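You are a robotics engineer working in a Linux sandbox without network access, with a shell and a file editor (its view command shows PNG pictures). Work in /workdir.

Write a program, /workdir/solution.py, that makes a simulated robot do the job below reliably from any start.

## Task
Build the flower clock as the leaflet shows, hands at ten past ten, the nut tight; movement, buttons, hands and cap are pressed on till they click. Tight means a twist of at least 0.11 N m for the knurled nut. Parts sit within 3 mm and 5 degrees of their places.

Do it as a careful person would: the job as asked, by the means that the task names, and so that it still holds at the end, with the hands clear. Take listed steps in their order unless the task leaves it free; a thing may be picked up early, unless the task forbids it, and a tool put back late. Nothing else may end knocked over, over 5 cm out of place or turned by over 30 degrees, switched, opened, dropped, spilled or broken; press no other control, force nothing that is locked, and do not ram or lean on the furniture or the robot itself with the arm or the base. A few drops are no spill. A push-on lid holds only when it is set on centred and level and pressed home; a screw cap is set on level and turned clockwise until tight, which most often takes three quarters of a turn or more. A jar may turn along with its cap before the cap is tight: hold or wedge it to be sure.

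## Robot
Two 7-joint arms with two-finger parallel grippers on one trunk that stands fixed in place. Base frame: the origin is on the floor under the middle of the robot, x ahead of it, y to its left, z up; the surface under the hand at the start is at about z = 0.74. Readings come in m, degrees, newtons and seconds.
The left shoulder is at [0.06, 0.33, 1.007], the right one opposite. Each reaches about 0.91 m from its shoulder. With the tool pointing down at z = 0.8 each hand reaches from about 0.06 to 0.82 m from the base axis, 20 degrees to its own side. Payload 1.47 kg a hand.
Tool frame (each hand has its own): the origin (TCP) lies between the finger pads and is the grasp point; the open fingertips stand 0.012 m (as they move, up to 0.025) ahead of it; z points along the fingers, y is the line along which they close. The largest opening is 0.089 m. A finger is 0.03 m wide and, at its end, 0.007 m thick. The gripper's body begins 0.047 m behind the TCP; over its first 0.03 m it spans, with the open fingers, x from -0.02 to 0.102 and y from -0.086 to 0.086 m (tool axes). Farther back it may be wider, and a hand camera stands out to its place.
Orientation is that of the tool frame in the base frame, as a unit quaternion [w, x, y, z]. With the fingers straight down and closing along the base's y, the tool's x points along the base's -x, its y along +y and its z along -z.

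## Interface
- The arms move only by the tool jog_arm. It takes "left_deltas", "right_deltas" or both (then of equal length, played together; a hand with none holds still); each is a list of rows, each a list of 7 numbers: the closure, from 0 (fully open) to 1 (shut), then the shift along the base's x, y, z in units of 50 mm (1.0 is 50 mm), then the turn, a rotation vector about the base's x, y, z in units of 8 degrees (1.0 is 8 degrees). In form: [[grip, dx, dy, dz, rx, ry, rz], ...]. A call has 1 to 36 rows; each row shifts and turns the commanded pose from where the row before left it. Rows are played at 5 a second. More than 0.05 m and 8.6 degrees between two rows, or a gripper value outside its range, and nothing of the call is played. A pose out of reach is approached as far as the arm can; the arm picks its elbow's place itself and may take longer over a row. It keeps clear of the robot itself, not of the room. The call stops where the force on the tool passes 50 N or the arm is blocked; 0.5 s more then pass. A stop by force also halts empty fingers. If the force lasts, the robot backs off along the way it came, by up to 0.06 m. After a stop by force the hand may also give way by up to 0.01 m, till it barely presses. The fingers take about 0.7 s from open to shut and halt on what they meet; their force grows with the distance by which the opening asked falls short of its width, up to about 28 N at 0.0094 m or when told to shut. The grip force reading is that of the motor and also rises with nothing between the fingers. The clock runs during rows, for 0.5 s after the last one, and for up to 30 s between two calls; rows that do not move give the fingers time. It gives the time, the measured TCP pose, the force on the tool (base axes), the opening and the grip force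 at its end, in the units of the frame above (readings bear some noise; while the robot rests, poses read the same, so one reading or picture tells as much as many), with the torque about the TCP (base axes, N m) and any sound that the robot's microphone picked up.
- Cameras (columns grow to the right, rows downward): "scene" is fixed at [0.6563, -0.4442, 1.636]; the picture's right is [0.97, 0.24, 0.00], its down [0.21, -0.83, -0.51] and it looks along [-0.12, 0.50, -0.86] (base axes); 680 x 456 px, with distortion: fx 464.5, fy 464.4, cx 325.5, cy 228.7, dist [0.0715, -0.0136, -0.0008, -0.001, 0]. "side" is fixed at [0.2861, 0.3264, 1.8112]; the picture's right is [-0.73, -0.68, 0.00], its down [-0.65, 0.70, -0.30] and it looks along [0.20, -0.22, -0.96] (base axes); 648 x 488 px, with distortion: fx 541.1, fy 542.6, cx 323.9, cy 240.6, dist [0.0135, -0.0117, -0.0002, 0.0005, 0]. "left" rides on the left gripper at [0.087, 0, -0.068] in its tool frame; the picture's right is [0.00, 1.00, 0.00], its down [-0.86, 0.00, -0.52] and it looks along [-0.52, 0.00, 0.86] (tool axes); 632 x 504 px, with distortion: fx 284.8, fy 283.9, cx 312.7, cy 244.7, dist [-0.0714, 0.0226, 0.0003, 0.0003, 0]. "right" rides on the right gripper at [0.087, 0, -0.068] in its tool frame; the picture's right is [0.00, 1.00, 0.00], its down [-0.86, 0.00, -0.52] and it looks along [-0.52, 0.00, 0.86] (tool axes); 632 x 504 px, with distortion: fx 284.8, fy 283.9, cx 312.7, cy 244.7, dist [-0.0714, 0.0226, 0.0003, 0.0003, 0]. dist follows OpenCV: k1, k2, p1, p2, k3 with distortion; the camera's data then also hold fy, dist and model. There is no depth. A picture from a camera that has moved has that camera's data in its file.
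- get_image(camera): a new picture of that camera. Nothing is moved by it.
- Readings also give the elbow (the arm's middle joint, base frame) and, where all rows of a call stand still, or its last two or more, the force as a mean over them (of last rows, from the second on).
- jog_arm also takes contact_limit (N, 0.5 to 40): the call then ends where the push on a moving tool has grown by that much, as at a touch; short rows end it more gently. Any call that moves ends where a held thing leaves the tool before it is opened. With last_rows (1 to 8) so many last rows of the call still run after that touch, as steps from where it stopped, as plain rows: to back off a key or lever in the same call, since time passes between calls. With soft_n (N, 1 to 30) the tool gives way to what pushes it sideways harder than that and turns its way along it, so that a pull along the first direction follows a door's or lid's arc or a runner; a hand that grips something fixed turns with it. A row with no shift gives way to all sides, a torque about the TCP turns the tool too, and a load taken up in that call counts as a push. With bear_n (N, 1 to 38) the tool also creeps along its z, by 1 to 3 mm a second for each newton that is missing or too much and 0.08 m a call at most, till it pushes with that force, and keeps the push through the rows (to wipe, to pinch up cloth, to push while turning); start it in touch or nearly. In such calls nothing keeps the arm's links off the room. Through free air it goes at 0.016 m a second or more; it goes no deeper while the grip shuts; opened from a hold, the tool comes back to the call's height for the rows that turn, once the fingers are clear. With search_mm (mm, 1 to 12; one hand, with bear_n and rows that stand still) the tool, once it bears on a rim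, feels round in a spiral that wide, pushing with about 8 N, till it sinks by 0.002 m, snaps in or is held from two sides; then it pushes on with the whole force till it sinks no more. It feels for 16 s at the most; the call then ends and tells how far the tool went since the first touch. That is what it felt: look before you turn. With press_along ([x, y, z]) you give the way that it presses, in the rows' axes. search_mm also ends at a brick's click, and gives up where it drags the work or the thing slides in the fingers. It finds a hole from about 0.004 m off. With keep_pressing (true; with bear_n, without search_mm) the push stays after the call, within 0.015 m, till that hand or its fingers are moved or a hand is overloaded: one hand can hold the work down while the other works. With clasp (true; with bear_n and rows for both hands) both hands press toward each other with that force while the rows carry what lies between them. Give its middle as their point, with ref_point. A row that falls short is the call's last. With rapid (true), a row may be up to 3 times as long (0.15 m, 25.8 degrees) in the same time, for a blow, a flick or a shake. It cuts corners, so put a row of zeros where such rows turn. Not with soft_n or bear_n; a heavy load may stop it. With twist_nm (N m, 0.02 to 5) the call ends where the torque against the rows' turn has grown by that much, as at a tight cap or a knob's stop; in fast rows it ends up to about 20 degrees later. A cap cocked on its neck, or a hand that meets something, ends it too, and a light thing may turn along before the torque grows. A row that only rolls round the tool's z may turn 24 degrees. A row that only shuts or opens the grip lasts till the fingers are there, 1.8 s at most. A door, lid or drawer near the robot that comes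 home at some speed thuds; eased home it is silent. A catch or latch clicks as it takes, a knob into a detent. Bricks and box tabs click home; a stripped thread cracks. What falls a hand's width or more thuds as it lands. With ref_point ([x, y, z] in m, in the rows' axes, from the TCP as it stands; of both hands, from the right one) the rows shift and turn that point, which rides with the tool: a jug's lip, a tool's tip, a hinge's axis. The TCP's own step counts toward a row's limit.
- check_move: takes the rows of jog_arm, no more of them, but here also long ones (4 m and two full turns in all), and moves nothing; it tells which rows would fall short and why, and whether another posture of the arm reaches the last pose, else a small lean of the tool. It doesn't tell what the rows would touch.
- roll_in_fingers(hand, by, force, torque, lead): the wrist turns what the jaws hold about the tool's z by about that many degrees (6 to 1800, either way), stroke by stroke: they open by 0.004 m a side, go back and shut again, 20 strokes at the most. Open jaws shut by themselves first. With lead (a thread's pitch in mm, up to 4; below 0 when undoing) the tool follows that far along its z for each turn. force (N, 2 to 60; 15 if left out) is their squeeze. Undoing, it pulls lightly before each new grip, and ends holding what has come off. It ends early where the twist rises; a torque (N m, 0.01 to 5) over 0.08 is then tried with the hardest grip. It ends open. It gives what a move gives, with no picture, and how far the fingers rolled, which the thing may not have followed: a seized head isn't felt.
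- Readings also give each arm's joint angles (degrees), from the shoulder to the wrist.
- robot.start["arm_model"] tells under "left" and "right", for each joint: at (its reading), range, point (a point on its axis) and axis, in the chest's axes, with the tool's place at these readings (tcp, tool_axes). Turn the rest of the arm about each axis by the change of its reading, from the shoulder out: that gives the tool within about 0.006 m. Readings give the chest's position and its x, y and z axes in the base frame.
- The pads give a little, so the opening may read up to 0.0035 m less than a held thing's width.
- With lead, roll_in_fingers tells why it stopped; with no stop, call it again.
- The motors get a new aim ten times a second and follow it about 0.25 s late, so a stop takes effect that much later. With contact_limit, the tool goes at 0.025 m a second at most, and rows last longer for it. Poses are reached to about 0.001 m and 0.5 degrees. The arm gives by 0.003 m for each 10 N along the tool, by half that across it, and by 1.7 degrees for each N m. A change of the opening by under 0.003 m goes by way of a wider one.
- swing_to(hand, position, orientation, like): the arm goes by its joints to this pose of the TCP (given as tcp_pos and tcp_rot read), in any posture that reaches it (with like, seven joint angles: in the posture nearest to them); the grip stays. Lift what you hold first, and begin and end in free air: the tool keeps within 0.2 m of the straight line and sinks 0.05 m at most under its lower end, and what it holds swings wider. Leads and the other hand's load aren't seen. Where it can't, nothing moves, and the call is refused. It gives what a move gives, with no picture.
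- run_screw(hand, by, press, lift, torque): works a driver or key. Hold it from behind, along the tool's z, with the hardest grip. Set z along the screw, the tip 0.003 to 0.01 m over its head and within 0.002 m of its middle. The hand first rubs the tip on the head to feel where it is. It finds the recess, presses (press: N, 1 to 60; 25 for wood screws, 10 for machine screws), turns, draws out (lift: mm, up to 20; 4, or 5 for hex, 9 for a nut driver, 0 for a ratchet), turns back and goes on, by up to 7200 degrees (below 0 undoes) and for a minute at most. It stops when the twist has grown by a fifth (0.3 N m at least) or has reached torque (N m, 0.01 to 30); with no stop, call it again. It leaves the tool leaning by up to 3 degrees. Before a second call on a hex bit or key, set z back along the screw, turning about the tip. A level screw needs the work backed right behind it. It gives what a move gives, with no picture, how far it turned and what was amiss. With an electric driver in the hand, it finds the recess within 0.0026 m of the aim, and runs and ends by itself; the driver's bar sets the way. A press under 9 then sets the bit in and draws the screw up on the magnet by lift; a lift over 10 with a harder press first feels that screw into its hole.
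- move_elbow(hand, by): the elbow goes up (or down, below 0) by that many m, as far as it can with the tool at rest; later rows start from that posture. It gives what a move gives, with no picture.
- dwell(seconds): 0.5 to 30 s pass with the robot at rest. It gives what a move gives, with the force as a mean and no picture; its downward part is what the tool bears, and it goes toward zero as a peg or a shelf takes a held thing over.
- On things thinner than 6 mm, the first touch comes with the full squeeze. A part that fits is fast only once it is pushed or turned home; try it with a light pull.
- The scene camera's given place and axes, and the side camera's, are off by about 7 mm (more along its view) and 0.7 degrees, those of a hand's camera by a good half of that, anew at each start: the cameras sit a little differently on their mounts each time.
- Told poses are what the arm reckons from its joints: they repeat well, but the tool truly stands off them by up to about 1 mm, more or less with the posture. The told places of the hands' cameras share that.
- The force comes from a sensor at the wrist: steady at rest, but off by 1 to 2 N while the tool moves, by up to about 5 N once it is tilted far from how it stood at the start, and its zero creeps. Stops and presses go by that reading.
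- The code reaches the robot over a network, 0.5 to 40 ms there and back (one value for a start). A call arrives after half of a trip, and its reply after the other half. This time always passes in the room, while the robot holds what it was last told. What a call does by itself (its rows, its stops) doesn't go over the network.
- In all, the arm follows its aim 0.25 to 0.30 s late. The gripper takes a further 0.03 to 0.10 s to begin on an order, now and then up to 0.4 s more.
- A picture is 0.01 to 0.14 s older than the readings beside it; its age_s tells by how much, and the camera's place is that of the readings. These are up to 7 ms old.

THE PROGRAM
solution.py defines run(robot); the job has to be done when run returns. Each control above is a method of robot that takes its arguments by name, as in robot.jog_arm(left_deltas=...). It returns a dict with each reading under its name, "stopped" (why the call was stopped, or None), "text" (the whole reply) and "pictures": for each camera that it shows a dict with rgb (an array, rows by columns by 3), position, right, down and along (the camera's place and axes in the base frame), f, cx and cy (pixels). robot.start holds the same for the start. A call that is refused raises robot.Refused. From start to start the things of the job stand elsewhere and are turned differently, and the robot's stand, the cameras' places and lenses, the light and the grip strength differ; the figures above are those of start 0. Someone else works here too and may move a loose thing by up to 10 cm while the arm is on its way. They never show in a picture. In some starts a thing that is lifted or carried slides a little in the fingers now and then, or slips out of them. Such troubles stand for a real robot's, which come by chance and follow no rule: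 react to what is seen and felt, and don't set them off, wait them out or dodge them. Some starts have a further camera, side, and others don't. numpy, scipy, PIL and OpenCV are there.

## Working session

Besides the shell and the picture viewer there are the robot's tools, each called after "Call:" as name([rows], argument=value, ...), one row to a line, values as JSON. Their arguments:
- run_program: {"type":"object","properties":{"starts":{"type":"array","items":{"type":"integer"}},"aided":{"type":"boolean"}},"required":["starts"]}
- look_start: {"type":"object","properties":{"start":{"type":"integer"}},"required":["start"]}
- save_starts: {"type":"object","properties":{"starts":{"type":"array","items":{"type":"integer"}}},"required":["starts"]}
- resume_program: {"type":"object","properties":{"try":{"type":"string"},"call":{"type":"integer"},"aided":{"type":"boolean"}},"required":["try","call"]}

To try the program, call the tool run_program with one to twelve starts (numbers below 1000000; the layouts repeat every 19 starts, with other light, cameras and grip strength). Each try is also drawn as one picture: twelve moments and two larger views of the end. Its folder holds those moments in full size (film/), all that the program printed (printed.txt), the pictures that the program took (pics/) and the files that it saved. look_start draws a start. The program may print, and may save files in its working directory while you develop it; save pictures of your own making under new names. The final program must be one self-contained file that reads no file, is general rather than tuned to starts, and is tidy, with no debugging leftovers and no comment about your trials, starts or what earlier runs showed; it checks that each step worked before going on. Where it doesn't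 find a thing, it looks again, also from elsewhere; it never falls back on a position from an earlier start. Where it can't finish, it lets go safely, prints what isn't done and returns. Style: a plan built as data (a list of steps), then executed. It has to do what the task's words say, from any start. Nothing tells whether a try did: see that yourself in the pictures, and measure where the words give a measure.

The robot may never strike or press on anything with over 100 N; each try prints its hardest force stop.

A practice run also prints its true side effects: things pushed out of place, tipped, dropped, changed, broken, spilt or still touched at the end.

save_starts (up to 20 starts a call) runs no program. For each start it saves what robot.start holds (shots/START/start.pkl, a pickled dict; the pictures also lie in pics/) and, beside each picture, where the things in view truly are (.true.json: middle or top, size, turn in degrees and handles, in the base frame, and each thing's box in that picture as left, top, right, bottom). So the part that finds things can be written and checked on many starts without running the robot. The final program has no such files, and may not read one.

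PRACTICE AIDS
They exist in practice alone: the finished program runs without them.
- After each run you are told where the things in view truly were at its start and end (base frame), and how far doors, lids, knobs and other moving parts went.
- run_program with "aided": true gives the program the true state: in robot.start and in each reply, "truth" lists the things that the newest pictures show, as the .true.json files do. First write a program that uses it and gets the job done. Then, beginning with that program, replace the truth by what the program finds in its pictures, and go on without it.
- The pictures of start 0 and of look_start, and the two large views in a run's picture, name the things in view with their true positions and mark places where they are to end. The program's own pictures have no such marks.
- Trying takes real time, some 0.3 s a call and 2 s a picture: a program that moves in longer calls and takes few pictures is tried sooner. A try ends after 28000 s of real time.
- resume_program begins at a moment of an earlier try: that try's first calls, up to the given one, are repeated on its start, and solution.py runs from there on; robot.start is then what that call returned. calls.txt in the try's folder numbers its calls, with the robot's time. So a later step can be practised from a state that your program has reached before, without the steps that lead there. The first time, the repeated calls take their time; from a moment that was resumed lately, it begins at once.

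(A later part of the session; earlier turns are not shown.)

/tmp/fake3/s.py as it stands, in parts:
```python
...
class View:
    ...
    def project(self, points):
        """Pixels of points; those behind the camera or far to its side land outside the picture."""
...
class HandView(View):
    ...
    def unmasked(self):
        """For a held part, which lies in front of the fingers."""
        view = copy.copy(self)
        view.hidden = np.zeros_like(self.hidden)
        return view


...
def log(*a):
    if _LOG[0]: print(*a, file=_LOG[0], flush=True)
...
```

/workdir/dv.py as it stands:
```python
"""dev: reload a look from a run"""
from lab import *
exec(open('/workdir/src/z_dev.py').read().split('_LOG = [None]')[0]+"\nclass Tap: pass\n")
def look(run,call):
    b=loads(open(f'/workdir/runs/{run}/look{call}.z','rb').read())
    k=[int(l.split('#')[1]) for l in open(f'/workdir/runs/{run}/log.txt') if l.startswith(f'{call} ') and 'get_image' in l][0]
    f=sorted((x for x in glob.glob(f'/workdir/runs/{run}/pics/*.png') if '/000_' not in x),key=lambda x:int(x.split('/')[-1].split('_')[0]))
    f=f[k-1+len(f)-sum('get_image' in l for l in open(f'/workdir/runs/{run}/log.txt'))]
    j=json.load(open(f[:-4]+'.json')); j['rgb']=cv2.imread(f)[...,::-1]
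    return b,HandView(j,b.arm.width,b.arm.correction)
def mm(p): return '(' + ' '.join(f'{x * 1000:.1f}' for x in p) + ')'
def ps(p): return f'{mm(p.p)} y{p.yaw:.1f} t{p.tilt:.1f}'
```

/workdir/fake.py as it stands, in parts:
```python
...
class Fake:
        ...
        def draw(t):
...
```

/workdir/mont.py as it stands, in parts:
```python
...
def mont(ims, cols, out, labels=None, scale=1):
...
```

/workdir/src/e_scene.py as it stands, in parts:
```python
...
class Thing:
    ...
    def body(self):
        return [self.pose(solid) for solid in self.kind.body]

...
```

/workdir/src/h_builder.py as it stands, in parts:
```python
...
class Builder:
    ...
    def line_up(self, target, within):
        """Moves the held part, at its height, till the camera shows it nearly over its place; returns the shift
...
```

```bash
cd /workdir && sed -i "s/s\/the force on the tool changed\[^\[\]\*\/\/;/s\/the force on the tool changed.{0,3}\/\/;/" L && grep -m3 snap runs/019_start2/log.txt | cut -c100-260; X="see_clock|gap|seen_at|on_seat|look_from|open_to" ./L 019_start2 "=== step 3" 0 42; X="see_clock|gap|plan_grasp" ./L 019_start2 "=== step 1" 0 16 | tail -13
```

```text
-0.4, 0.0, -2.4] Tz0.0 w56.0 g27.5 q8,-7,51 stopped in row 6 (right hand): the force on the tool changed snap
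=== step 3 brass washer after call 110
 plan_grasp: brass washer (442.7 265.2 756.3) y0.0 t0.0 s1.00: left grip (442.7 265.2 779.2) yaw 165 lean 0 in(0.0 0.0 22.9) ground False play 0.006
111 186s l travel 15r d(-85.7 85.1 1.0) a104 -> (441.3 265.5 842.5) F[0.1,-0.2,-0.4] w34.4 g0.1 q11,1,-7 
 inspect: brass washer (442.7 265.2 756.3) y0.0 t0.0 s1.00 -> brass washer (442.4 265.2 756.3) y-0.0 t0.0 s0.95
 plan_grasp: brass washer (442.4 265.2 756.3) y-0.0 t0.0 s0.95: left grip (442.4 265.2 779.2) yaw 165 lean 0 in(0.0 0.0 22.9) ground False play 0.006
113 188s l grasp.travel 2r d(-0.7 -0.7 -1.4) -> (440.6 264.8 841.1) F[0.2,0.0,-0.2] w34.4 g0.0 q11,1,-6 
114 189s l grasp.move 4r d(0.1 -0.1 -47.9) -> (440.3 264.6 793.2) F[0.1,-0.2,-0.1] w34.4 g0.1 q11,-1,-4 
115 191s l grasp.feel 9r d(0.4 0.1 -14.0) cl2.0 -> (441.2 264.8 778.6) F[0.1,-0.1,-0.1] w34.4 g0.0 q11,-2,-3 
116 192s l grasp.close_on 1r d(0.0 0.0 0.0) -> (441.5 264.7 778.7) F[0.1,-0.1,-0.2] w21.2 g3.4 q11,-2,-4 
117 194s l bring.travel 10r d(49.6 -145.2 62.2) a1 -> (441.9 264.7 807.0) F[0.4,-0.2,0.1] w20.4 g1.1 q11,-0,-5 STOP4 the held thing left the tool; 
118 195s l caught 4r d(0.0 0.0 3.0) -> (441.3 265.1 807.8) F[0.0,0.0,-0.5] w20.4 g1.6 q11,-0,-5 
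119 198s l set_down.travel 14r d(-13.0 -371.6 33.1) a5 -> (427.7 -106.9 840.4) F[-0.2,-0.1,-0.3] w20.4 g1.9 q24,-15,40 
120 200s l set_down.move 4r d(0.6 0.4 -47.1) -> (428.0 -106.6 793.6) F[0.2,0.0,-0.1] w20.4 g1.7 q22,-17,41 
121 202s l set_down.feel 10r d(0.0 0.0 -26.0) cl2.0 -> (428.7 -106.5 773.7) F[-0.1,0.2,0.6] w20.4 g2.4 q22,-18,42 STOP9 
124 205s l travel 6r d(0.0 0.0 67.4) -> (428.3 -107.1 841.2) F[-0.1,-0.1,-0.3] w37.2 g0.1 q24,-14,39 
 plan_grasp: brass washer (430.4 -106.1 750.8) y-5.0 t0.0 s2.00: left grip (430.4 -106.1 773.7) yaw 160 lean 0 in(0.0 0.0 22.9) ground False play 0.00
135 223s l travel 7r d(-61.7 -226.7 1.1) a6 -> (429.1 -107.3 842.3) F[-0.1,0.0,-0.2] w33.6 g0.0 q27,-17,41 
 inspect: brass washer (430.4 -106.1 750.8) y-5.0 t0.0 s2.00 -> brass washer (429.1 -105.3 748.3) y0.0 t0.0 s0.97
 plan_grasp: brass washer (429.1 -105.3 748.3) y0.0 t0.0 s0.97: left grip (429.1 -105.3 773.6) yaw 165 lean 0 in(0.0 0.0 25.2) ground True play 0.006
137 224s l grasp.travel 2r d(-1.8 1.2 -1.4) a5 -> (427.0 -105.7 840.9) F[0.0,-0.1,-0.2] w33.6 g0.1 q26,-15,45 
138 226s l grasp.move 4r d(0.6 -0.3 -53.4) -> (427.7 -106.1 787.4) F[0.1,-0.2,-0.2] w33.6 g0.0 q25,-20,48 
139 228s l grasp.feel 10r d(-0.1 0.1 -17.3) cl2.0 -> (428.0 -105.9 773.4) F[0.2,-0.3,0.1] Tz0.02 w33.6 g0.1 q24,-21,48 STOP9 
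140 229s l grasp.shift 2r d(0.0 0.0 0.9) -> (427.8 -106.0 774.1) F[0.1,-0.2,-0.1] w33.6 g0.1 q25,-21,48 
141 230s l grasp.close_on 1r d(0.0 0.0 0.0) -> (427.7 -106.0 774.4) F[0.0,0.3,1.1] w19.6 g0.2 q25,-21,48 
143 233s l travel 6r d(0.0 0.0 67.4) -> (427.7 -106.3 841.6) F[0.1,-0.2,-0.2] w27.6 g0.0 q27,-17,46 
 plan_grasp: brass washer (429.1 -105.3 748.3) y0.0 t0.0 s0.97: left grip (429.1 -105.3 773.6) yaw 135 lean 0 in(0.0 -0.0 25.2) ground True play 0.006
154 250s l travel 7r d(-63.6 -225.7 1.3) a19 -> (427.3 -106.1 842.1) F[0.1,-0.3,-0.1] w33.6 g0.0 q35,-22,20 
 inspect: brass washer (429.1 -105.3 748.3) y0.0 t0.0 s0.97 -> brass washer (429.6 -105.0 748.3) y-0.0 t0.0 s1.00
 plan_grasp: brass washer (429.6 -105.0 748.3) y-0.0 t0.0 s1.00: left grip (429.6 -105.0 773.6) yaw 135 lean 0 in(-0.0 -0.0 25.3) ground True play 0.0
156 252s l grasp.travel 2r d(0.4 0.7 -1.1) -> (427.8 -104.7 840.9) F[0.1,-0.1,-0.2] w33.6 g0.0 q35,-22,19 
157 253s l grasp.move 4r d(0.1 -0.7 -53.4) -> (427.3 -105.1 787.8) F[0.3,0.0,0.1] w33.6 g0.0 q32,-26,21 
158 256s l grasp.feel 10r d(0.6 -0.3 -17.6) cl2.0 -> (428.4 -105.4 773.5) F[0.0,0.1,0.4] w33.6 g0.1 q31,-26,22 STOP9 
159 256s l grasp.shift 2r d(0.0 0.0 0.9) -> (428.6 -105.3 774.5) F[0.2,-0.2,-0.2] w33.6 g0.0 q31,-26,22 
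160 257s l grasp.close_on 1r d(0.0 0.0 0.0) -> (428.1 -105.5 775.1) F[-0.1,-0.5,1.5] w19.6 g0.0 q31,-26,22 
162 261s l travel 6r d(0.0 0.0 67.1) -> (427.7 -106.1 841.7) F[0.2,-0.2,-0.2] w27.6 g0.0 q34,-22,19 
 plan_grasp: brass washer (429.6 -105.0 748.3) y-0.0 t0.0 s1.00: left grip (429.6 -105.0 773.6) yaw -165 lean 0 in(-0.0 -0.0 25.3) ground True play 0.
173 278s l travel 7r d(-64.2 -225.5 1.0) a41 -> (427.1 -106.4 842.5) F[0.1,-0.2,-0.2] w34.4 g0.0 q31,-19,77 
 inspect: brass washer (429.6 -105.0 748.3) y-0.0 t0.0 s1.00 -> brass washer (429.6 -105.1 748.3) y-0.0 t0.0 s1.00
 plan_grasp: brass washer (429.6 -105.1 748.3) y-0.0 t0.0 s1.00: left grip (429.6 -105.1 773.6) yaw -165 lean 0 in(-0.0 -0.0 25.2) ground True play 0.
175 279s l grasp.travel 2r d(0.9 0.7 -1.5) -> (428.2 -105.8 841.5) F[0.0,-0.1,0.0] w34.4 g0.1 q31,-19,77 
176 281s l grasp.move 4r d(-0.2 0.1 -54.0) -> (427.9 -105.8 786.9) F[0.1,-0.1,-0.1] w34.4 g0.1 q28,-22,79 
177 283s l grasp.feel 10r d(0.1 0.1 -16.7) cl2.0 -> (428.2 -105.8 773.3) F[0.0,-0.1,0.4] w34.4 g0.3 q27,-23,80 STOP9 
178 284s l grasp.shift 2r d(0.0 0.0 0.9) -> (428.2 -105.7 774.3) F[0.2,-0.1,0.1] w34.4 g0.0 q27,-23,80 
 inspect: rubber washer (383.3 266.0 756.3) y0.0 t0.0 s0.96 -> rubber washer (382.8 265.4 756.3) y0.0 t0.0 s0.87
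47 92s l grasp.travel 2r d(-0.7 1.0 -1.7) -> (381.2 265.2 840.9) F[0.0,-0.2,0.0] w37.6 g0.1 q20,8,6 
48 94s l grasp.move 4r d(0.2 -0.3 -48.0) a1 -> (381.5 265.3 792.5) F[0.0,-0.2,-0.2] w37.6 g0.1 q21,5,7 
49 96s l grasp.feel 8r d(-0.1 -0.4 -13.6) cl2.0 -> (382.2 264.5 779.1) F[-0.2,-0.2,-0.2] w37.6 g0.1 q21,3,9 
50 97s l grasp.close_on 1r d(0.0 0.0 0.0) -> (382.2 264.5 779.1) F[0.0,-0.2,0.1] w26.0 g4.6 q21,3,9 
51 100s l bring.travel 11r d(107.8 -146.4 61.7) -> (489.8 118.2 841.1) F[-0.2,-0.1,-0.1] w26.0 g4.9 q27,-8,32 
 see_load: (-1.5 0.0 22.7) y0.0 t179.8 world (489.9 118.7 818.5) y-0.1 t0.4 [sup 0.95 n117 b0.06]
53 103s l bring.feel 8r d(2.3 1.2 -29.4) cl2.0 -> (492.4 118.7 811.6) F[0.0,-0.1,0.1] w26.0 g5.6 q26,-11,34 
 see_load: (-1.5 0.1 22.7) y0.0 t179.6 world (492.5 119.2 788.8) y-0.1 t0.6 [sup 0.91 n116 b-0.16]
55 104s l settles.feel 13r d(-0.3 0.6 -20.0) cl2.0 -> (492.3 119.7 808.7) F[0.1,-0.1,0.0] w26.0 g5.1 q26,-11,34 STOP4 
56 105s l wiggle.shift 2r d(-0.2 0.1 -1.1) -> (492.3 119.7 808.0) F[0.1,0.0,-0.1] w26.0 g5.2 q26,-12,34 
57 109s l wiggle 18r d(0.0 -0.0 0.0) cl4.0 -> (492.4 119.8 808.0) F[0.0,-0.1,-0.1] w26.0 g5.2 q25,-12,34 
58 112s l settles.feel 10r d(0.0 0.0 -16.5) cl2.0 -> (492.8 119.8 797.7) F[-0.1,-0.3,0.3] w26.0 g5.3 q25,-12,35 STOP8 
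```

```bash
cd /workdir && grep -h -A1 "close_on.* w7[789]" runs/01[79]_*/log.txt | grep -v "^--" | sed -E 's/.*(->.*)/\1/' | cut -c1-90 | paste - - | cut -c1-190; echo; X="see_clock|plan_grasp|open_to" ./L 019_start5 "=== step 0" 0 42
```

```text
-> (616.1 389.5 795.5) F[-0.8, -0.4, 2.8] Tz0.01 w77.9 g28.6 q7 111  	-> (577.0 59.2 845.9) F[-0.3, -0.1, -0.9] Tz0.01 w77.9 g28.7 q7 114  
-> (631.9 384.4 795.8) F[-0.9, 0.3, 2.4] Tz0.01 w78.0 g27.9 q7 -80  	-> (653.4 54.4 846.2) F[0.0, 0.4, -1.0] Tz0.01 w78.0 g27.5 q7 -95  
-> (560.6 460.4 797.1) F[-0.4, -0.1, 2.4] Tz-0.01 w78.0 g27.7 q7 -114  	-> (561.5 118.7 845.7) F[-0.5, -0.2, -1.3] Tz0.0 w78.0 g27.8 q7 -116  
-> (531.5 364.4 795.6) F[0.0, 0.6, 0.0] Tz0.02 w78.1 g23.2 q7 -31  	-> (531.8 107.0 845.7) F[0.0, 0.3, -0.9] Tz0.02 w78.1 g22.6 q7 -30  
-> (545.7 490.2 796.3) F[-0.3, -0.6, 0.2] Tz-0.02 w77.9 g28.2 q12,-7,-98  	-> (577.9 180.1 846.8) F[-0.1, -0.2, -1.0] Tz0.0 w77.9 g27.7 q26,-13,-94  
-> (495.9 490.2 794.9) F[-0.5, -0.4, 2.3] Tz-0.01 w78.0 g27.8 q5,-2,-104  	-> (494.9 489.8 844.7) F[-0.9, -0.7, -1.4] Tz0.05 w2.0 g3.0 q5,-1,-105 stopped in row 5 (l
-> (496.7 489.6 795.0) F[0.0, 0.1, -0.1] Tz-0.01 w78.0 g28.1 q2,-1,-104  	-> (526.8 179.3 845.3) F[0.0, -0.1, -1.3] Tz0.01 w78.0 g28.0 q20,-7,-97  
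-> (645.8 441.4 795.8) F[-0.9, -0.2, 3.1] Tz-0.05 w78.1 g27.9 q26,-21,-83  	-> (676.4 131.4 845.7) F[0.3, 0.1, -1.3] Tz0.0 w78.1 g27.6 q34,-27,-88  
-> (532.2 414.5 796.1) F[-0.2, 0.1, 0.4] Tz0.0 w77.9 g27.0 q-1,0,-5  	-> (532.7 155.8 845.9) F[0.1, 0.0, -1.1] Tz-0.01 w77.9 g27.0 q13,-5,-6  

=== step 0 movement after call 24
25 55s l use.swing_home 9r d(-263.2 49.5 128.3) a17 -> (339.4 469.8 1000.1) F[0.0,0.0,-0.1] w88.7 g0.1 q-6,-3,-132 
26 59s l use.swing_home swing_to #8 -> (340.1 470.2 1000.2) F[0.1,0.0,-0.1] w88.7 g0.0 q0,0,-0 
27 62s r travel 11r d(276.2 196.3 -157.7) a45 -> (615.9 -273.4 842.0) F[0.0,0.1,0.0] w68.0 g0.0 q15,-8,-8 
 inspect: movement (614.9 -274.9 748.8) y-161.7 t0.0 s0.86 -> movement (614.6 -274.4 748.7) y-160.9 t0.0 s0.77
29 65s r grasp.travel 2r d(-1.1 0.0 -0.8) -> (614.9 -274.0 841.3) F[-0.1,-0.4,0.1] w68.0 g0.0 q15,-8,-8 
30 66s r grasp.move 4r d(0.1 0.8 -50.5) -> (614.5 -273.6 791.0) F[0.0,0.0,-0.1] w68.0 g0.0 q13,-10,-6 
31 68s r grasp.feel 9r d(0.5 0.4 -14.2) cl2.0 -> (615.6 -273.7 776.0) F[0.2,-0.2,0.3] w68.0 g0.0 q13,-10,-6 
32 70s r grasp.close_on 1r d(0.0 0.0 0.0) -> (615.5 -273.0 776.8) F[0.0,-0.4,0.0] w56.1 g28.0 q13,-11,-6 
33 76s r bring.travel 26r d(-23.2 392.8 68.2) a161 -> (591.2 118.8 844.4) F[-0.1,-0.2,-0.7] w56.1 g27.4 q40,-36,-126 
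 see_load: (-0.1 -0.1 27.9) y-179.8 t179.3 world (591.1 117.4 817.2) y-0.1 t0.9 [sup 0.82 n433 b0.09]
35 77s r bring.line_up.move 2r d(1.3 1.0 -0.0) a1 -> (592.7 119.7 844.6) F[0.0,0.0,-0.6] w56.1 g27.6 q41,-35,-127 
 see_load: (0.4 -0.1 27.4) y-179.8 t179.5 world (591.5 118.9 817.7) y-0.1 t0.5 [sup 0.84 n431 b0.14]
 gap: 59.8 off (-0.3 0.1 59.8)
37 80s r bring.feel 13r d(0.3 -0.1 -52.9) cl2.0 -> (593.0 120.1 792.7) F[0.4,-0.1,0.4] w56.1 g28.3 q39,-37,-126 
 see_load: (2.8 -0.1 34.5) y-179.9 t170.4 world (589.3 119.1 759.1) y-0.0 t8.9 [sup 0.61 n427 b-0.28]
39 81s r line_up.move 3r d(7.7 -0.1 -0.9) a9 -> (599.6 119.6 795.4) F[-0.9,-0.5,5.8] Tz-0.02 w56.1 g27.7 q36,-31,-135 
 see_load: TROUBLE the movement does not sit right in the fingers
41 82s r caught.ease.shift 2r d(0.5 0.5 3.2) -> (598.3 119.4 795.8) F[0.5,1.2,2.3] Tz0.02 w56.1 g27.7 q36,-31,-135 
42 83s r caught.ease.shift 2r d(0.3 0.2 1.5) -> (597.6 119.0 795.7) F[-1.0,1.1,0.9] w56.1 g27.4 q31,-26,-136 
43 84s r caught.ease.shift 2r d(0.1 0.1 0.8) -> (596.7 119.8 796.8) F[0.1,-0.7,-0.6] w56.1 g27.7 q28,-23,-137 
44 86s r caught 4r d(0.0 0.0 3.0) -> (597.6 119.2 799.9) F[0.2,0.6,-0.2] Tz0.02 w56.1 g28.2 q28,-23,-137 
45 87s r set_down.travel 12r d(-93.5 -116.2 54.0) a44 -> (597.0 118.3 823.9) F[1.1,0.4,-0.5] w56.1 g28.2 q15,-10,-139 
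46 88s r set_down.travel 4r d(0.0 0.0 39.7) -> (595.4 116.6 843.0) F[-0.2,-0.1,-0.4] w56.1 g27.8 q12,-7,-140 
47 89s r set_down.swing_home 20r d(-255.1 -585.5 156.5) a66 -> (594.2 115.6 855.1) F[-0.1,-0.1,-0.4] w56.1 g28.1 q9,-4,-140 
48 swing_to REFUSED it found no way there; nothing moved
49 91s r caught 4r d(0.0 0.0 3.0) -> (594.2 115.5 857.1) F[0.0,0.0,-0.8] w56.1 g27.8 q9,-4,-140 
50 93s r set_down.travel 9r d(-90.1 -112.5 -3.2) a44 -> (504.7 3.7 854.5) F[-0.1,0.1,-0.4] w56.1 g27.7 q-6,-13,-91 
51 94s r set_down.move 4r d(-0.6 -0.7 -48.6) -> (503.5 2.9 805.3) F[-0.1,-0.4,-0.6] Tz0.02 w56.1 g28.3 q-5,-14,-89 
52 97s r set_down.feel 10r d(0.0 0.0 -26.0) cl2.0 -> (504.3 3.4 788.1) F[0.4,-0.2,0.1] w56.1 g28.2 q-5,-15,-88 STOP8 
55 100s r travel 5r d(0.0 0.0 55.0) -> (503.5 3.8 842.5) F[-0.3,0.0,0.1] w71.1 g0.1 q-4,-14,-90 
56 104s r find_clock.look_from.use.swing_home 16r d(-163.2 -472.7 157.0) a63 -> (339.1 -470.5 999.1) F[0.1,-0.3,0.1] w71.1 g0.0 q-26,-28,-75 
57 106s r find_clock.look_from.use.swing_home swing_to #13 -> (339.9 -470.0 1000.1) F[0.2,0.4,0.2] w71.1 g0.1 q-0,-0,0 
58 111s l find_clock.look_from.travel 21r d(291.3 -351.7 -51.5) a167 -> (631.8 118.4 947.8) F[0.0,-0.3,0.1] Tz-0.02 w88.7 g0.1 q18,-9,-115 
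60 115s l look_from.travel 17r d(-36.9 2.9 -106.6) a119 -> (595.0 121.6 840.8) F[0.1,0.1,-0.1] w88.7 g0.1 q-1,1,0 
62 116s l on_seat.travel 3r d(0.0 0.0 0.8) -> (594.9 121.6 842.0) F[-0.1,0.0,-0.2] w88.7 g0.1 q-1,1,-0 
 seen_at: movement (594.5 121.0 754.4) y1.1 t0.1 s0.11 miss (-1.4 -0.8 -3.7) y0.3 t0.0 [sup 0.45 n307 b0.32]
 seen_at: movement (597.0 121.1 764.0) y0.8 t0.1 s0.12 miss (1.1 -0.8 5.9) y0.1 t0.0 [sup 0.50 n329 b-0.17]
 seen_at: movement (596.9 121.2 764.2) y0.9 t0.1 s0.13 miss (1.1 -0.7 6.1) y0.1 t0.0 [sup 0.51 n329 b-0.35]
 seen_at: movement (594.4 121.1 764.4) y0.9 t0.1 s0.10 miss (-1.5 -0.8 6.3) y0.1 t0.0 [sup 0.41 n331 b-0.21]
 seen_at: movement (597.1 120.8 775.5) y1.0 t0.1 s0.09 miss (1.2 -1.2 17.4) y0.2 t0.0 [sup 0.34 n354 b0.09]
 seen_at: movement (596.3 120.7 779.4) y1.2 t0.1 s0.06 miss (0.5 -1.2 21.3) y0.4 t0.0 [sup 0.25 n370 b-0.15]
64 119s l on_seat.travel 10r d(-0.3 -0.7 -0.4) a70 -> (594.9 120.1 842.2) F[0.1,0.1,0.0] w88.7 g0.0 q-12,8,66 
```

```bash
cd /workdir && grep -E "^(45|46|47|48) " runs/019_start5/log.txt | cut -c1-260; sed -n 44,50p runs/019_start5/calls.txt;  X="see_clock|plan_grasp|open_to" ./L 019_start5 "=== step 11" 0 22; python - <<'E'
from dv import *
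ims=[]
for run,c in (('019_start5',36),('019_start5',38),('019_start5',40)):
    b,v=look(run,c); l=b.arm.load
    P=v.tool*l.pose; u=v.project(P.p[None])[0]; ims.append(draw(v.unmasked(),[P(s) for s in l.kind.shape],480,box=(int(u[0]-130),150,int(u[0]+130),410)))
cv2.imwrite('v/a.png',np.hstack(ims)[...,::-1])
E
```

```text
45 87s r let_go.set_down.go.travel 12r d(-93.5 -116.2 54.0) a44  -> (597.0 118.3 823.9) F[1.1, 0.4, -0.5] Tz0.01 w56.1 g28.2 q15,-10,-139  
46 88s r let_go.set_down.go.travel 4r d(0.0 0.0 39.7) a0  -> (595.4 116.6 843.0) F[-0.2, -0.1, -0.4] Tz0.0 w56.1 g27.8 q12,-7,-140  
47 89s r let_go.set_down.go.swing_home 20r d(-255.1 -585.5 156.5) a66  -> (594.2 115.6 855.1) F[-0.1, -0.1, -0.4] Tz0.01 w56.1 g28.1 q9,-4,-140  
48 swing_to REFUSED it found no way there; nothing moved
44 86.0 s jog_arm
45 87.4 s jog_arm
46 88.5 s jog_arm
47 89.3 s jog_arm
48 90.7 s jog_arm
49 93.2 s jog_arm
50 94.5 s jog_arm
=== step 11 pink button at 6 after call 388
389 591s r travel 8r d(3.1 -270.0 1.0) a1 -> (535.4 -187.9 841.8) F[0.0,0.0,-0.1] Tz-0.02 w36.0 g0.0 q-59,30,10 
 inspect: pink button (536.5 -188.5 748.9) y0.0 t0.0 s0.91 -> pink button (535.1 -191.4 748.9) y0.0 t0.0 s0.92
391 593s r grasp.travel 2r d(-0.3 -2.0 -0.8) -> (535.7 -189.7 840.9) F[-0.3,-0.1,-0.1] w36.0 g0.0 q-59,30,10 
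392 594s r grasp.move 4r d(-0.5 -0.4 -50.5) -> (535.5 -190.4 790.2) F[-0.4,0.1,-0.3] Tz-0.02 w36.0 g0.1 q-53,38,5 
393 596s r grasp.feel 8r d(-0.3 0.3 -13.8) cl2.0 -> (535.3 -190.4 776.4) F[0.0,0.0,-0.4] w36.0 g0.1 q-51,40,4 
394 598s r grasp.close_on 1r d(0.0 0.0 0.0) -> (535.3 -190.4 776.4) F[0.2,0.3,-0.2] w23.5 g28.1 q-51,40,4 
395 599s r bring.travel 6r d(0.0 0.0 67.9) -> (535.4 -190.7 845.0) F[0.0,-0.3,-0.5] w23.5 g28.3 q-60,30,10 
396 602s r bring.swing_home 12r d(-195.3 -278.0 154.6) a43 -> (339.9 -468.0 1000.0) F[0.5,0.4,-0.5] w23.5 g28.2 q-149,20,12 
397 swing_to REFUSED it found no way there; nothing moved
398 604s r caught 4r d(0.0 0.0 3.0) -> (340.5 -468.2 1002.9) F[-0.1,0.1,-0.3] Tz-0.02 w23.5 g27.6 q-149,20,12 
399 604s r set_down.travel 1r d(0.0 0.0 0.0) -> (340.5 -468.2 1002.9) F[0.1,0.1,-0.2] Tz-0.02 w23.5 g27.7 q-149,20,12 
400 606s r set_down.swing_home 2r d(-0.4 -0.5 -3.3) -> (339.6 -468.3 999.8) F[-0.1,0.2,-0.5] w23.5 g28.2 q-148,20,12 
401 swing_to REFUSED it found no way there; nothing moved
402 607s r caught 4r d(0.0 0.0 3.0) -> (339.5 -469.2 1002.7) F[0.0,-0.1,0.0] w23.5 g27.9 q-149,20,12 
403 608s r set_down.travel 1r d(0.0 0.0 0.0) -> (339.5 -469.2 1002.7) F[0.0,-0.1,-0.4] Tz-0.02 w23.5 g28.3 q-149,20,12 
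404 608s r set_down.swing_home 2r d(0.6 0.5 -3.1) -> (340.3 -468.2 999.6) F[-0.1,0.1,0.1] w23.5 g28.7 q-148,20,12 
405 swing_to REFUSED it found no way there; nothing moved
406 610s r caught 4r d(0.0 0.0 3.0) -> (340.1 -467.8 1002.1) F[-0.1,0.0,-0.5] w23.5 g28.2 q-148,20,12 
407 611s r set_down.travel 1r d(0.0 0.0 0.0) -> (340.1 -467.8 1002.0) F[-0.1,-0.1,-0.5] Tz-0.02 w23.5 g28.3 q-148,20,12 
408 612s r set_down.swing_home 2r d(0.0 -0.9 -2.4) -> (340.5 -468.8 1000.1) F[-0.2,0.0,-0.4] Tz-0.02 w23.5 g27.7 q-148,20,12 
409 swing_to REFUSED it found no way there; nothing moved
410 613s r caught 4r d(0.0 0.0 3.0) -> (340.1 -468.6 1003.3) F[-0.2,0.2,0.1] w23.5 g28.0 q-149,20,12 
```

View /workdir/v/a.png

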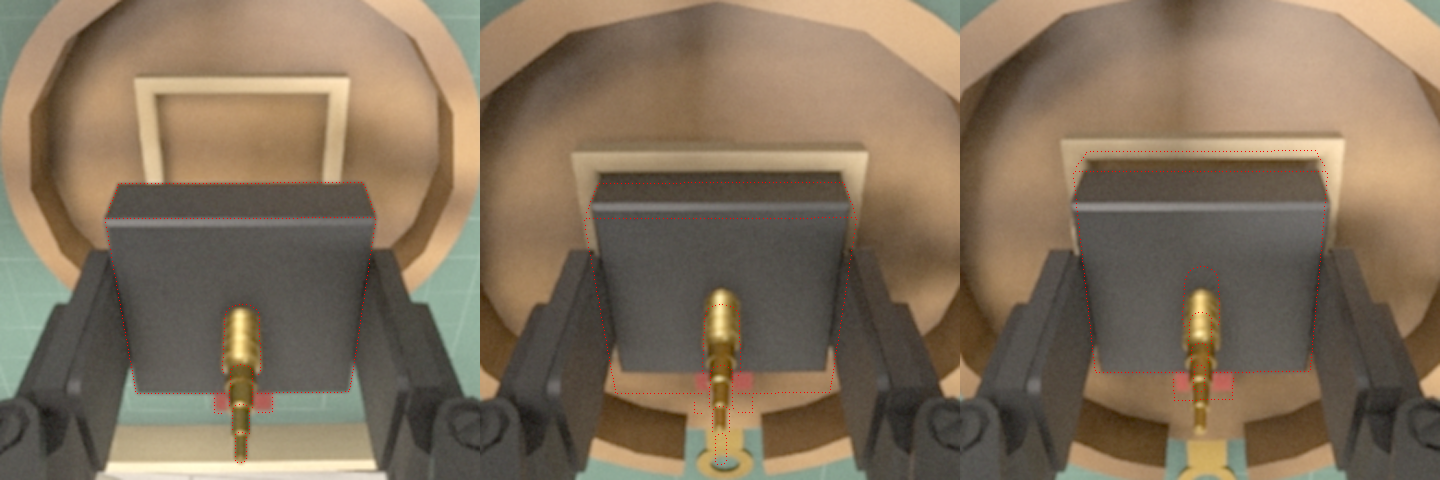

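```bash
cd /workdir && X="see_clock|open_to|seen_at|on_seat|look_from|travel|swing|ease|\.move" ./L 019_start3 "=== step 6" 0 62 | sed 's/yellow button/Y/g; s/ q[-0-9,]* / /' | cut -c1-135
```

```text
=== step 6 Y at 1 after call 218
 plan_grasp: Y (574.2 -132.3 749.2) y-0.0 t0.0 s0.98: right grip (574.3 -132.3 778.5) yaw 180 lean 12 in(-6.2 0.0 28.7) ground True pla
 inspect: Y (574.2 -132.3 749.2) y-0.0 t0.0 s0.98 -> Y (574.9 -132.2 749.2) y-0.0 t0.0 s0.99
 plan_grasp: Y (574.9 -132.2 749.2) y-0.0 t0.0 s0.99: right grip (575.0 -132.2 778.6) yaw 180 lean 12 in(-6.2 0.0 28.7) ground True pla
223 359s r grasp.feel 9r d(-0.2 -0.6 -14.4) cl2.0 -> (575.0 -131.3 777.9) F[0.2,-0.1,-0.4] w35.7 g0.0 
224 360s r grasp.close_on 1r d(0.0 0.0 0.0) -> (575.0 -131.3 778.0) F[0.0,-0.1,-0.6] w23.6 g28.3 
 see_load: (-6.6 0.1 29.1) y-0.0 t167.7 world (696.7 25.4 816.7) y28.6 t0.1 [sup 0.87 n119 b-0.41]
 gap: 34.9 off (-0.4 -0.4 34.9)
227 365s r bring.feel 8r d(0.4 0.4 -28.7) cl2.0 -> (698.1 27.3 817.1) F[0.5,0.4,-0.2] w23.6 g28.4 
 see_load: (-6.4 0.1 29.2) y0.0 t167.8 world (697.8 25.8 787.7) y28.5 t0.1 [sup 0.75 n119 b-0.24]
 gap: 6.1 off (0.9 0.1 6.1)
229 367s r settles.feel 8r d(-0.9 -0.1 -11.1) cl4 -> (697.4 26.9 812.2) F[-0.2,-0.4,0.2] w23.6 g28.0 STOP7 
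 gap: 1.2 off (0.4 -0.3 1.2)
230 368s r press.feel 5r d(-1.4 -0.8 -7.5) cl5.0 -> (697.0 26.5 811.7) F[-0.2,-0.5,0.7] w23.6 g28.1 STOP4 
231 370s r press.feel 8r d(-2.5 -1.4 -13.0) cl10.0 -> (697.0 26.6 811.6) F[-0.3,-0.8,1.3] w23.6 g28.1 STOP7 
232 373s r press.feel 11r d(-3.6 -2.0 -18.5) cl15.0 -> (697.2 26.7 811.7) F[0.9,-0.2,1.6] Tz-0.02 w23.6 g28.1 STOP9 
235 376s r press.caught 4r d(0.0 0.0 3.0) -> (697.1 26.7 815.0) F[0.1,0.3,-0.7] Tz-0.02 w23.6 g28.1 
236 377s r caught 4r d(0.0 0.0 3.0) -> (696.9 27.0 817.6) F[0.0,0.4,-0.6] Tz-0.02 w23.6 g28.0 
 plan_grasp: Y (659.9 -339.3 749.2) y0.0 t0.0 s0.95: right grip (660.0 -339.2 778.6) yaw -150 lean 12 in(-6.2 -0.0 28.7) ground True pl
 inspect: Y (659.9 -339.3 749.2) y0.0 t0.0 s0.95 -> Y (660.0 -338.7 749.3) y0.0 t0.0 s0.97
 plan_grasp: Y (660.0 -338.7 749.3) y0.0 t0.0 s0.97: right grip (660.1 -338.6 778.6) yaw -150 lean 12 in(-6.2 -0.0 28.7) ground True pl
258 419s r grasp.feel 9r d(0.4 -0.3 -14.6) cl2.0 -> (659.8 -337.5 778.2) F[0.4,-0.1,-0.3] w36.0 g0.1 
259 420s r grasp.close_on 1r d(0.0 0.0 0.0) -> (659.8 -337.5 778.1) F[0.4,-0.2,-0.4] Tz0.02 w23.6 g28.0 
 see_load: (-6.9 0.1 29.2) y30.6 t167.7 world (696.8 25.8 816.6) y-1.0 t0.2 [sup 0.89 n120 b-0.50]
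 gap: 35.0 off (-0.3 -0.3 35.0)
262 426s r bring.feel 8r d(0.3 0.3 -28.8) cl2.0 -> (698.2 27.8 816.8) F[0.2,0.2,-0.5] w23.6 g28.4 
 see_load: (-6.4 0.1 29.2) y30.6 t167.7 world (698.2 26.4 787.5) y-1.0 t0.2 [sup 0.71 n119 b-0.24]
 gap: 5.9 off (1.0 0.6 5.9)
264 428s r settles.feel 8r d(-1.0 -0.6 -10.9) cl4 -> (697.2 27.2 812.5) F[0.1,0.0,0.4] w23.6 g27.9 STOP6 
 gap: 1.5 off (0.1 0.0 1.5)
265 429s r press.feel 5r d(-1.4 -0.8 -7.5) cl5.0 -> (697.1 26.9 812.2) F[-0.1,-0.5,0.8] w23.6 g27.7 STOP4 
266 431s r press.feel 8r d(-2.5 -1.4 -13.0) cl10.0 -> (697.1 26.8 811.7) F[0.6,-1.5,1.2] Tz-0.02 w23.6 g27.6 STOP7 
267 433s r press.feel 11r d(-3.6 -2.0 -18.5) cl15.0 -> (697.0 27.1 811.6) F[-0.4,-0.8,1.7] w23.6 g28.1 STOP9 
269 436s r press.caught 4r d(0.0 0.0 3.0) -> (697.2 27.1 814.9) F[0.3,0.3,-0.4] w23.6 g28.3 
270 437s r caught 4r d(0.0 0.0 3.0) -> (697.0 26.9 817.8) F[0.6,0.3,-0.5] w23.6 g27.9 
273 443s r set_down.feel 10r d(0.0 0.0 -26.0) cl2.0 -> (556.5 -146.2 788.5) F[0.5,0.3,0.0] w23.6 g27.7 STOP5 
 plan_grasp: Y (556.3 -147.4 759.2) y-10.0 t0.0 s2.00: right grip (556.5 -147.3 788.5) yaw -145 lean 12 in(-6.2 -0.0 28.7) ground True 
 inspect: Y (556.3 -147.4 759.2) y-10.0 t0.0 s2.00 -> Y (555.9 -146.5 756.0) y-3.7 t0.0 s0.87
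 plan_grasp: Y (555.9 -146.5 756.0) y-3.7 t0.0 s0.87: right grip (556.0 -146.4 785.3) yaw -139 lean 12 in(-6.2 0.0 28.7) ground True pl
293 471s r grasp.feel 9r d(0.6 0.3 -14.3) cl2.0 -> (556.4 -145.2 784.0) F[0.7,0.1,-0.3] w36.0 g0.1 
294 472s r grasp.close_on 1r d(0.0 0.0 0.0) -> (556.5 -145.3 784.3) F[0.6,0.3,-0.1] w23.6 g28.0 
 see_load: (-5.8 -0.1 24.3) y45.8 t166.8 world (697.2 26.1 822.0) y-16.2 t1.2 [sup 0.85 n124 b-0.29]
 gap: 40.3 off (0.1 0.1 40.3)
297 478s r bring.feel 9r d(-0.1 -0.1 -34.1) cl2.0 -> (697.4 27.3 812.6) F[0.4,-0.3,-0.4] Tz-0.02 w23.6 g28.0 STOP9 
298 479s r bring.shift 2r d(0.0 0.0 3.0) -> (697.3 27.7 815.3) F[0.3,0.1,-0.1] w23.6 g27.1 
 see_load: (-5.1 -0.1 23.7) y45.8 t166.7 world (697.0 26.4 791.4) y-16.2 t1.3 [sup 0.79 n127 b-0.02]
 gap: 9.9 off (-0.0 0.2 9.9)
300 480s r settles.feel 9r d(0.0 -0.2 -12.9) cl4 -> (697.6 27.5 812.5) F[0.3,-0.6,0.0] w23.6 g27.8 STOP5 
 gap: 7.3 off (0.4 -0.0 7.3)
301 482s r wiggle.shift 2r d(-0.3 -0.2 -1.6) -> (697.5 27.4 812.4) F[1.7,0.0,2.1] Tz-0.02 w23.6 g28.2 
302 486s r wiggle 18r d(0.0 -0.0 0.0) cl5 -> (697.1 27.4 811.4) F[0.3,0.3,-0.2] Tz-0.02 w23.6 g27.9 
 gap: 6.2 off (-0.1 -0.0 6.2)
303 487s r settles.feel 6r d(0.0 0.0 -9.2) cl4 -> (697.6 27.7 808.6) F[0.7,0.2,0.4] Tz-0.02 w23.6 g28.4 STOP5 
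 gap: 3.4 off (0.4 0.2 3.4)
304 489s r press.feel 5r d(-1.4 -0.8 -7.5) cl5.0 -> (697.3 27.5 808.6) F[0.7,0.5,0.3] Tz-0.02 w23.6 g27.7 STOP5 
305 490s r press.feel 8r d(-2.5 -1.4 -13.0) cl10.0 -> (697.2 27.4 808.6) F[0.6,0.4,0.6] Tz-0.02 w23.6 g28.4 STOP7 
306 493s r press.feel 11r d(-3.6 -2.0 -18.5) cl15.0 -> (697.1 27.3 808.6) F[0.3,0.0,0.9] w23.6 g27.8 STOP9 
308 495s r press.caught 4r d(0.0 0.0 3.0) -> (697.5 27.4 811.7) F[0.5,0.2,-0.3] w23.6 g27.9 
309 496s r caught 4r d(0.0 0.0 3.0) -> (697.5 27.2 814.8) F[0.6,0.2,-0.4] w23.6 g28.1 
312 502s r set_down.feel 10r d(0.0 0.0 -26.0) cl2.0 -> (560.5 -145.9 786.0) F[0.3,-0.1,0.2] w23.6 g27.9 STOP5 
 plan_grasp: Y (555.6 -148.9 762.8) y-24.7 t0.0 s2.00: right grip (551.7 -151.7 792.2) yaw -145 lean 12 in(-1.5 0.0 29.7) ground True p
 inspect: Y (555.6 -148.9 762.8) y-24.7 t0.0 s2.00 -> Y (554.9 -149.3 757.9) y-1.9 t0.0 s0.88
 plan_grasp: Y (554.9 -149.3 757.9) y-1.9 t0.0 s0.88: right grip (550.7 -151.5 787.2) yaw -152 lean 12 in(-1.5 -0.0 29.7) ground True p
```

```bash
cd /workdir && X="see_clock|open_to|on_seat|look_from|travel|swing|ease|\.move|plan_grasp|seen_at.*s0.[0-3]" ./L 019_start3 "^3(3[0-9]|2[0-9]) " 0 17 | sed 's/yellow button/Y/g; s/ q[-0-9,]* / /' | cut -c1-135; grep -E "^(23[6-9]|240) " runs/019_start3/log.txt | cut -c1-230; grep -E "^(22[89]|230) " -A2 runs/019_start3/log.txt | grep see_clock; python - <<'E'
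from dv import *
ims=[]
L=[int(l.split()[0]) for l in open('runs/019_start3/log.txt') if 'lower.line_up.look' in l]
print(L)
for run,c in [('019_start3',c) for c in L if 210<c<345]:
    b,v=look(run,c); l=b.arm.load
    P=v.tool*l.pose; u=v.project(P.p[None])[0]; ims.append(draw(v.unmasked(),[P(s) for s in l.kind.shape]+b.scene.clock.body[:12],480,box=(int(u[0]-110),150,int(u[0]+110),370)))
mont(ims,3,'v/a.png')
E
```

```text
332 530s r grasp.feel 9r d(0.3 -0.3 -14.5) cl2.0 -> (550.7 -151.0 786.9) F[0.5,0.0,0.0] Tz0.02 w35.3 g0.1 
333 531s r grasp.close_on 1r d(0.0 0.0 0.0) -> (550.7 -151.0 786.9) F[0.6,0.1,-0.1] Tz0.02 w23.6 g27.5 
 see_load: (-1.2 0.0 29.5) y30.6 t167.9 world (697.1 27.8 816.5) y-1.0 t0.1 [sup 0.76 n122 b-0.61]
 gap: 35.0 off (-0.2 0.7 35.0)
336 536s r bring.feel 8r d(0.2 -0.7 -28.8) cl2.0 -> (693.3 25.9 816.9) F[0.5,0.7,-0.7] Tz-0.02 w23.6 g28.3 
 see_load: (-0.0 0.1 28.7) y30.6 t167.9 world (698.8 27.8 789.1) y-1.0 t0.1 [sup 0.85 n124 b-0.33]
 see_load: (0.5 0.1 28.1) y30.6 t167.9 world (697.5 27.6 789.5) y-1.0 t0.1 [sup 0.79 n125 b-0.26]
 gap: 7.9 off (0.1 0.4 7.9)
340 540s r settles.feel 9r d(-0.1 -0.4 -12.9) cl4 -> (692.3 25.1 808.8) F[0.4,0.0,0.4] w23.6 g28.4 STOP8 
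 gap: 0.3 off (0.5 -0.1 0.3)
341 541s r press.feel 5r d(-1.4 -0.8 -7.5) cl5.0 -> (692.1 24.9 808.8) F[0.5,0.0,0.8] w23.6 g28.1 STOP4 
342 543s r press.feel 8r d(-2.5 -1.4 -13.0) cl10.0 -> (692.0 24.8 808.8) F[1.5,0.7,0.6] Tz-0.04 w23.6 g27.7 STOP7 
343 545s r press.feel 11r d(-3.6 -2.0 -18.5) cl15.0 -> (691.8 24.7 808.8) F[0.1,0.0,1.1] w23.6 g27.8 STOP9 
345 548s r press.caught 4r d(0.0 0.0 3.0) -> (692.3 24.6 811.5) F[0.4,0.2,-3.1] w23.6 g28.1 snap
346 548s r press.caught.shift 2r d(0.0 0.0 -3.0) -> (693.0 24.3 809.4) F[1.7,0.0,-1.3] w23.6 g27.6 
 seen_at: Y (698.1 26.0 781.7) y-1.1 t0.1 s0.83 miss (0.3 -0.1 0.2) y0.0 t0.0 [sup 0.83 n95 b-0.19]
=== step 7 pink button at 2 after call 349
 inspect: pink button (458.1 -77.3 740.2) y-0.0 t0.0 s1.00 -> pink button (458.2 -77.6 740.2) y-0.0 t0.0 s0.94
236 377s r let_go.caught 4r d(0.0 0.0 3.0) a0  -> (696.9 27.0 817.6) F[0.0, 0.4, -0.6] Tz-0.02 w23.6 g28.0 q40,-41,18  
237 380s r let_go.set_down.go.travel 10r d(-140.6 -173.5 28.9) a9  -> (556.4 -146.0 846.7) F[0.3, 0.5, -0.5] Tz-0.02 w23.6 g28.2 q52,-31,22  
238 381s r let_go.set_down.move 4r d(-0.1 -0.5 -48.2) a0  -> (556.6 -146.6 798.9) F[0.1, 0.5, -0.3] Tz-0.02 w0.0 g22.7 q44,-39,28  
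239 382s r let_go.open_to 1r d(0.0 0.0 0.0) a0  -> (556.6 -146.6 799.0) F[0.0, 0.4, -0.3] Tz-0.01 w8.1 g0.0 q44,-39,28  
240 384s r let_go.go.travel 5r d(0.0 0.0 44.2) a0  -> (556.5 -146.5 842.5) F[0.2, 0.2, -0.7] Tz0.0 w8.1 g0.1 q52,-32,23  
   see_clock 0.1s: True (635.3 63.0 781.6) y-1.2 t0.1 [sup 0.94 n665 b-0.12]
[36, 53, 76, 90, 107, 212, 214, 228, 263, 299, 337, 339, 359, 376, 390, 404, 418, 432, 458, 488, 504, 520, 522, 597, 631, 633]
```

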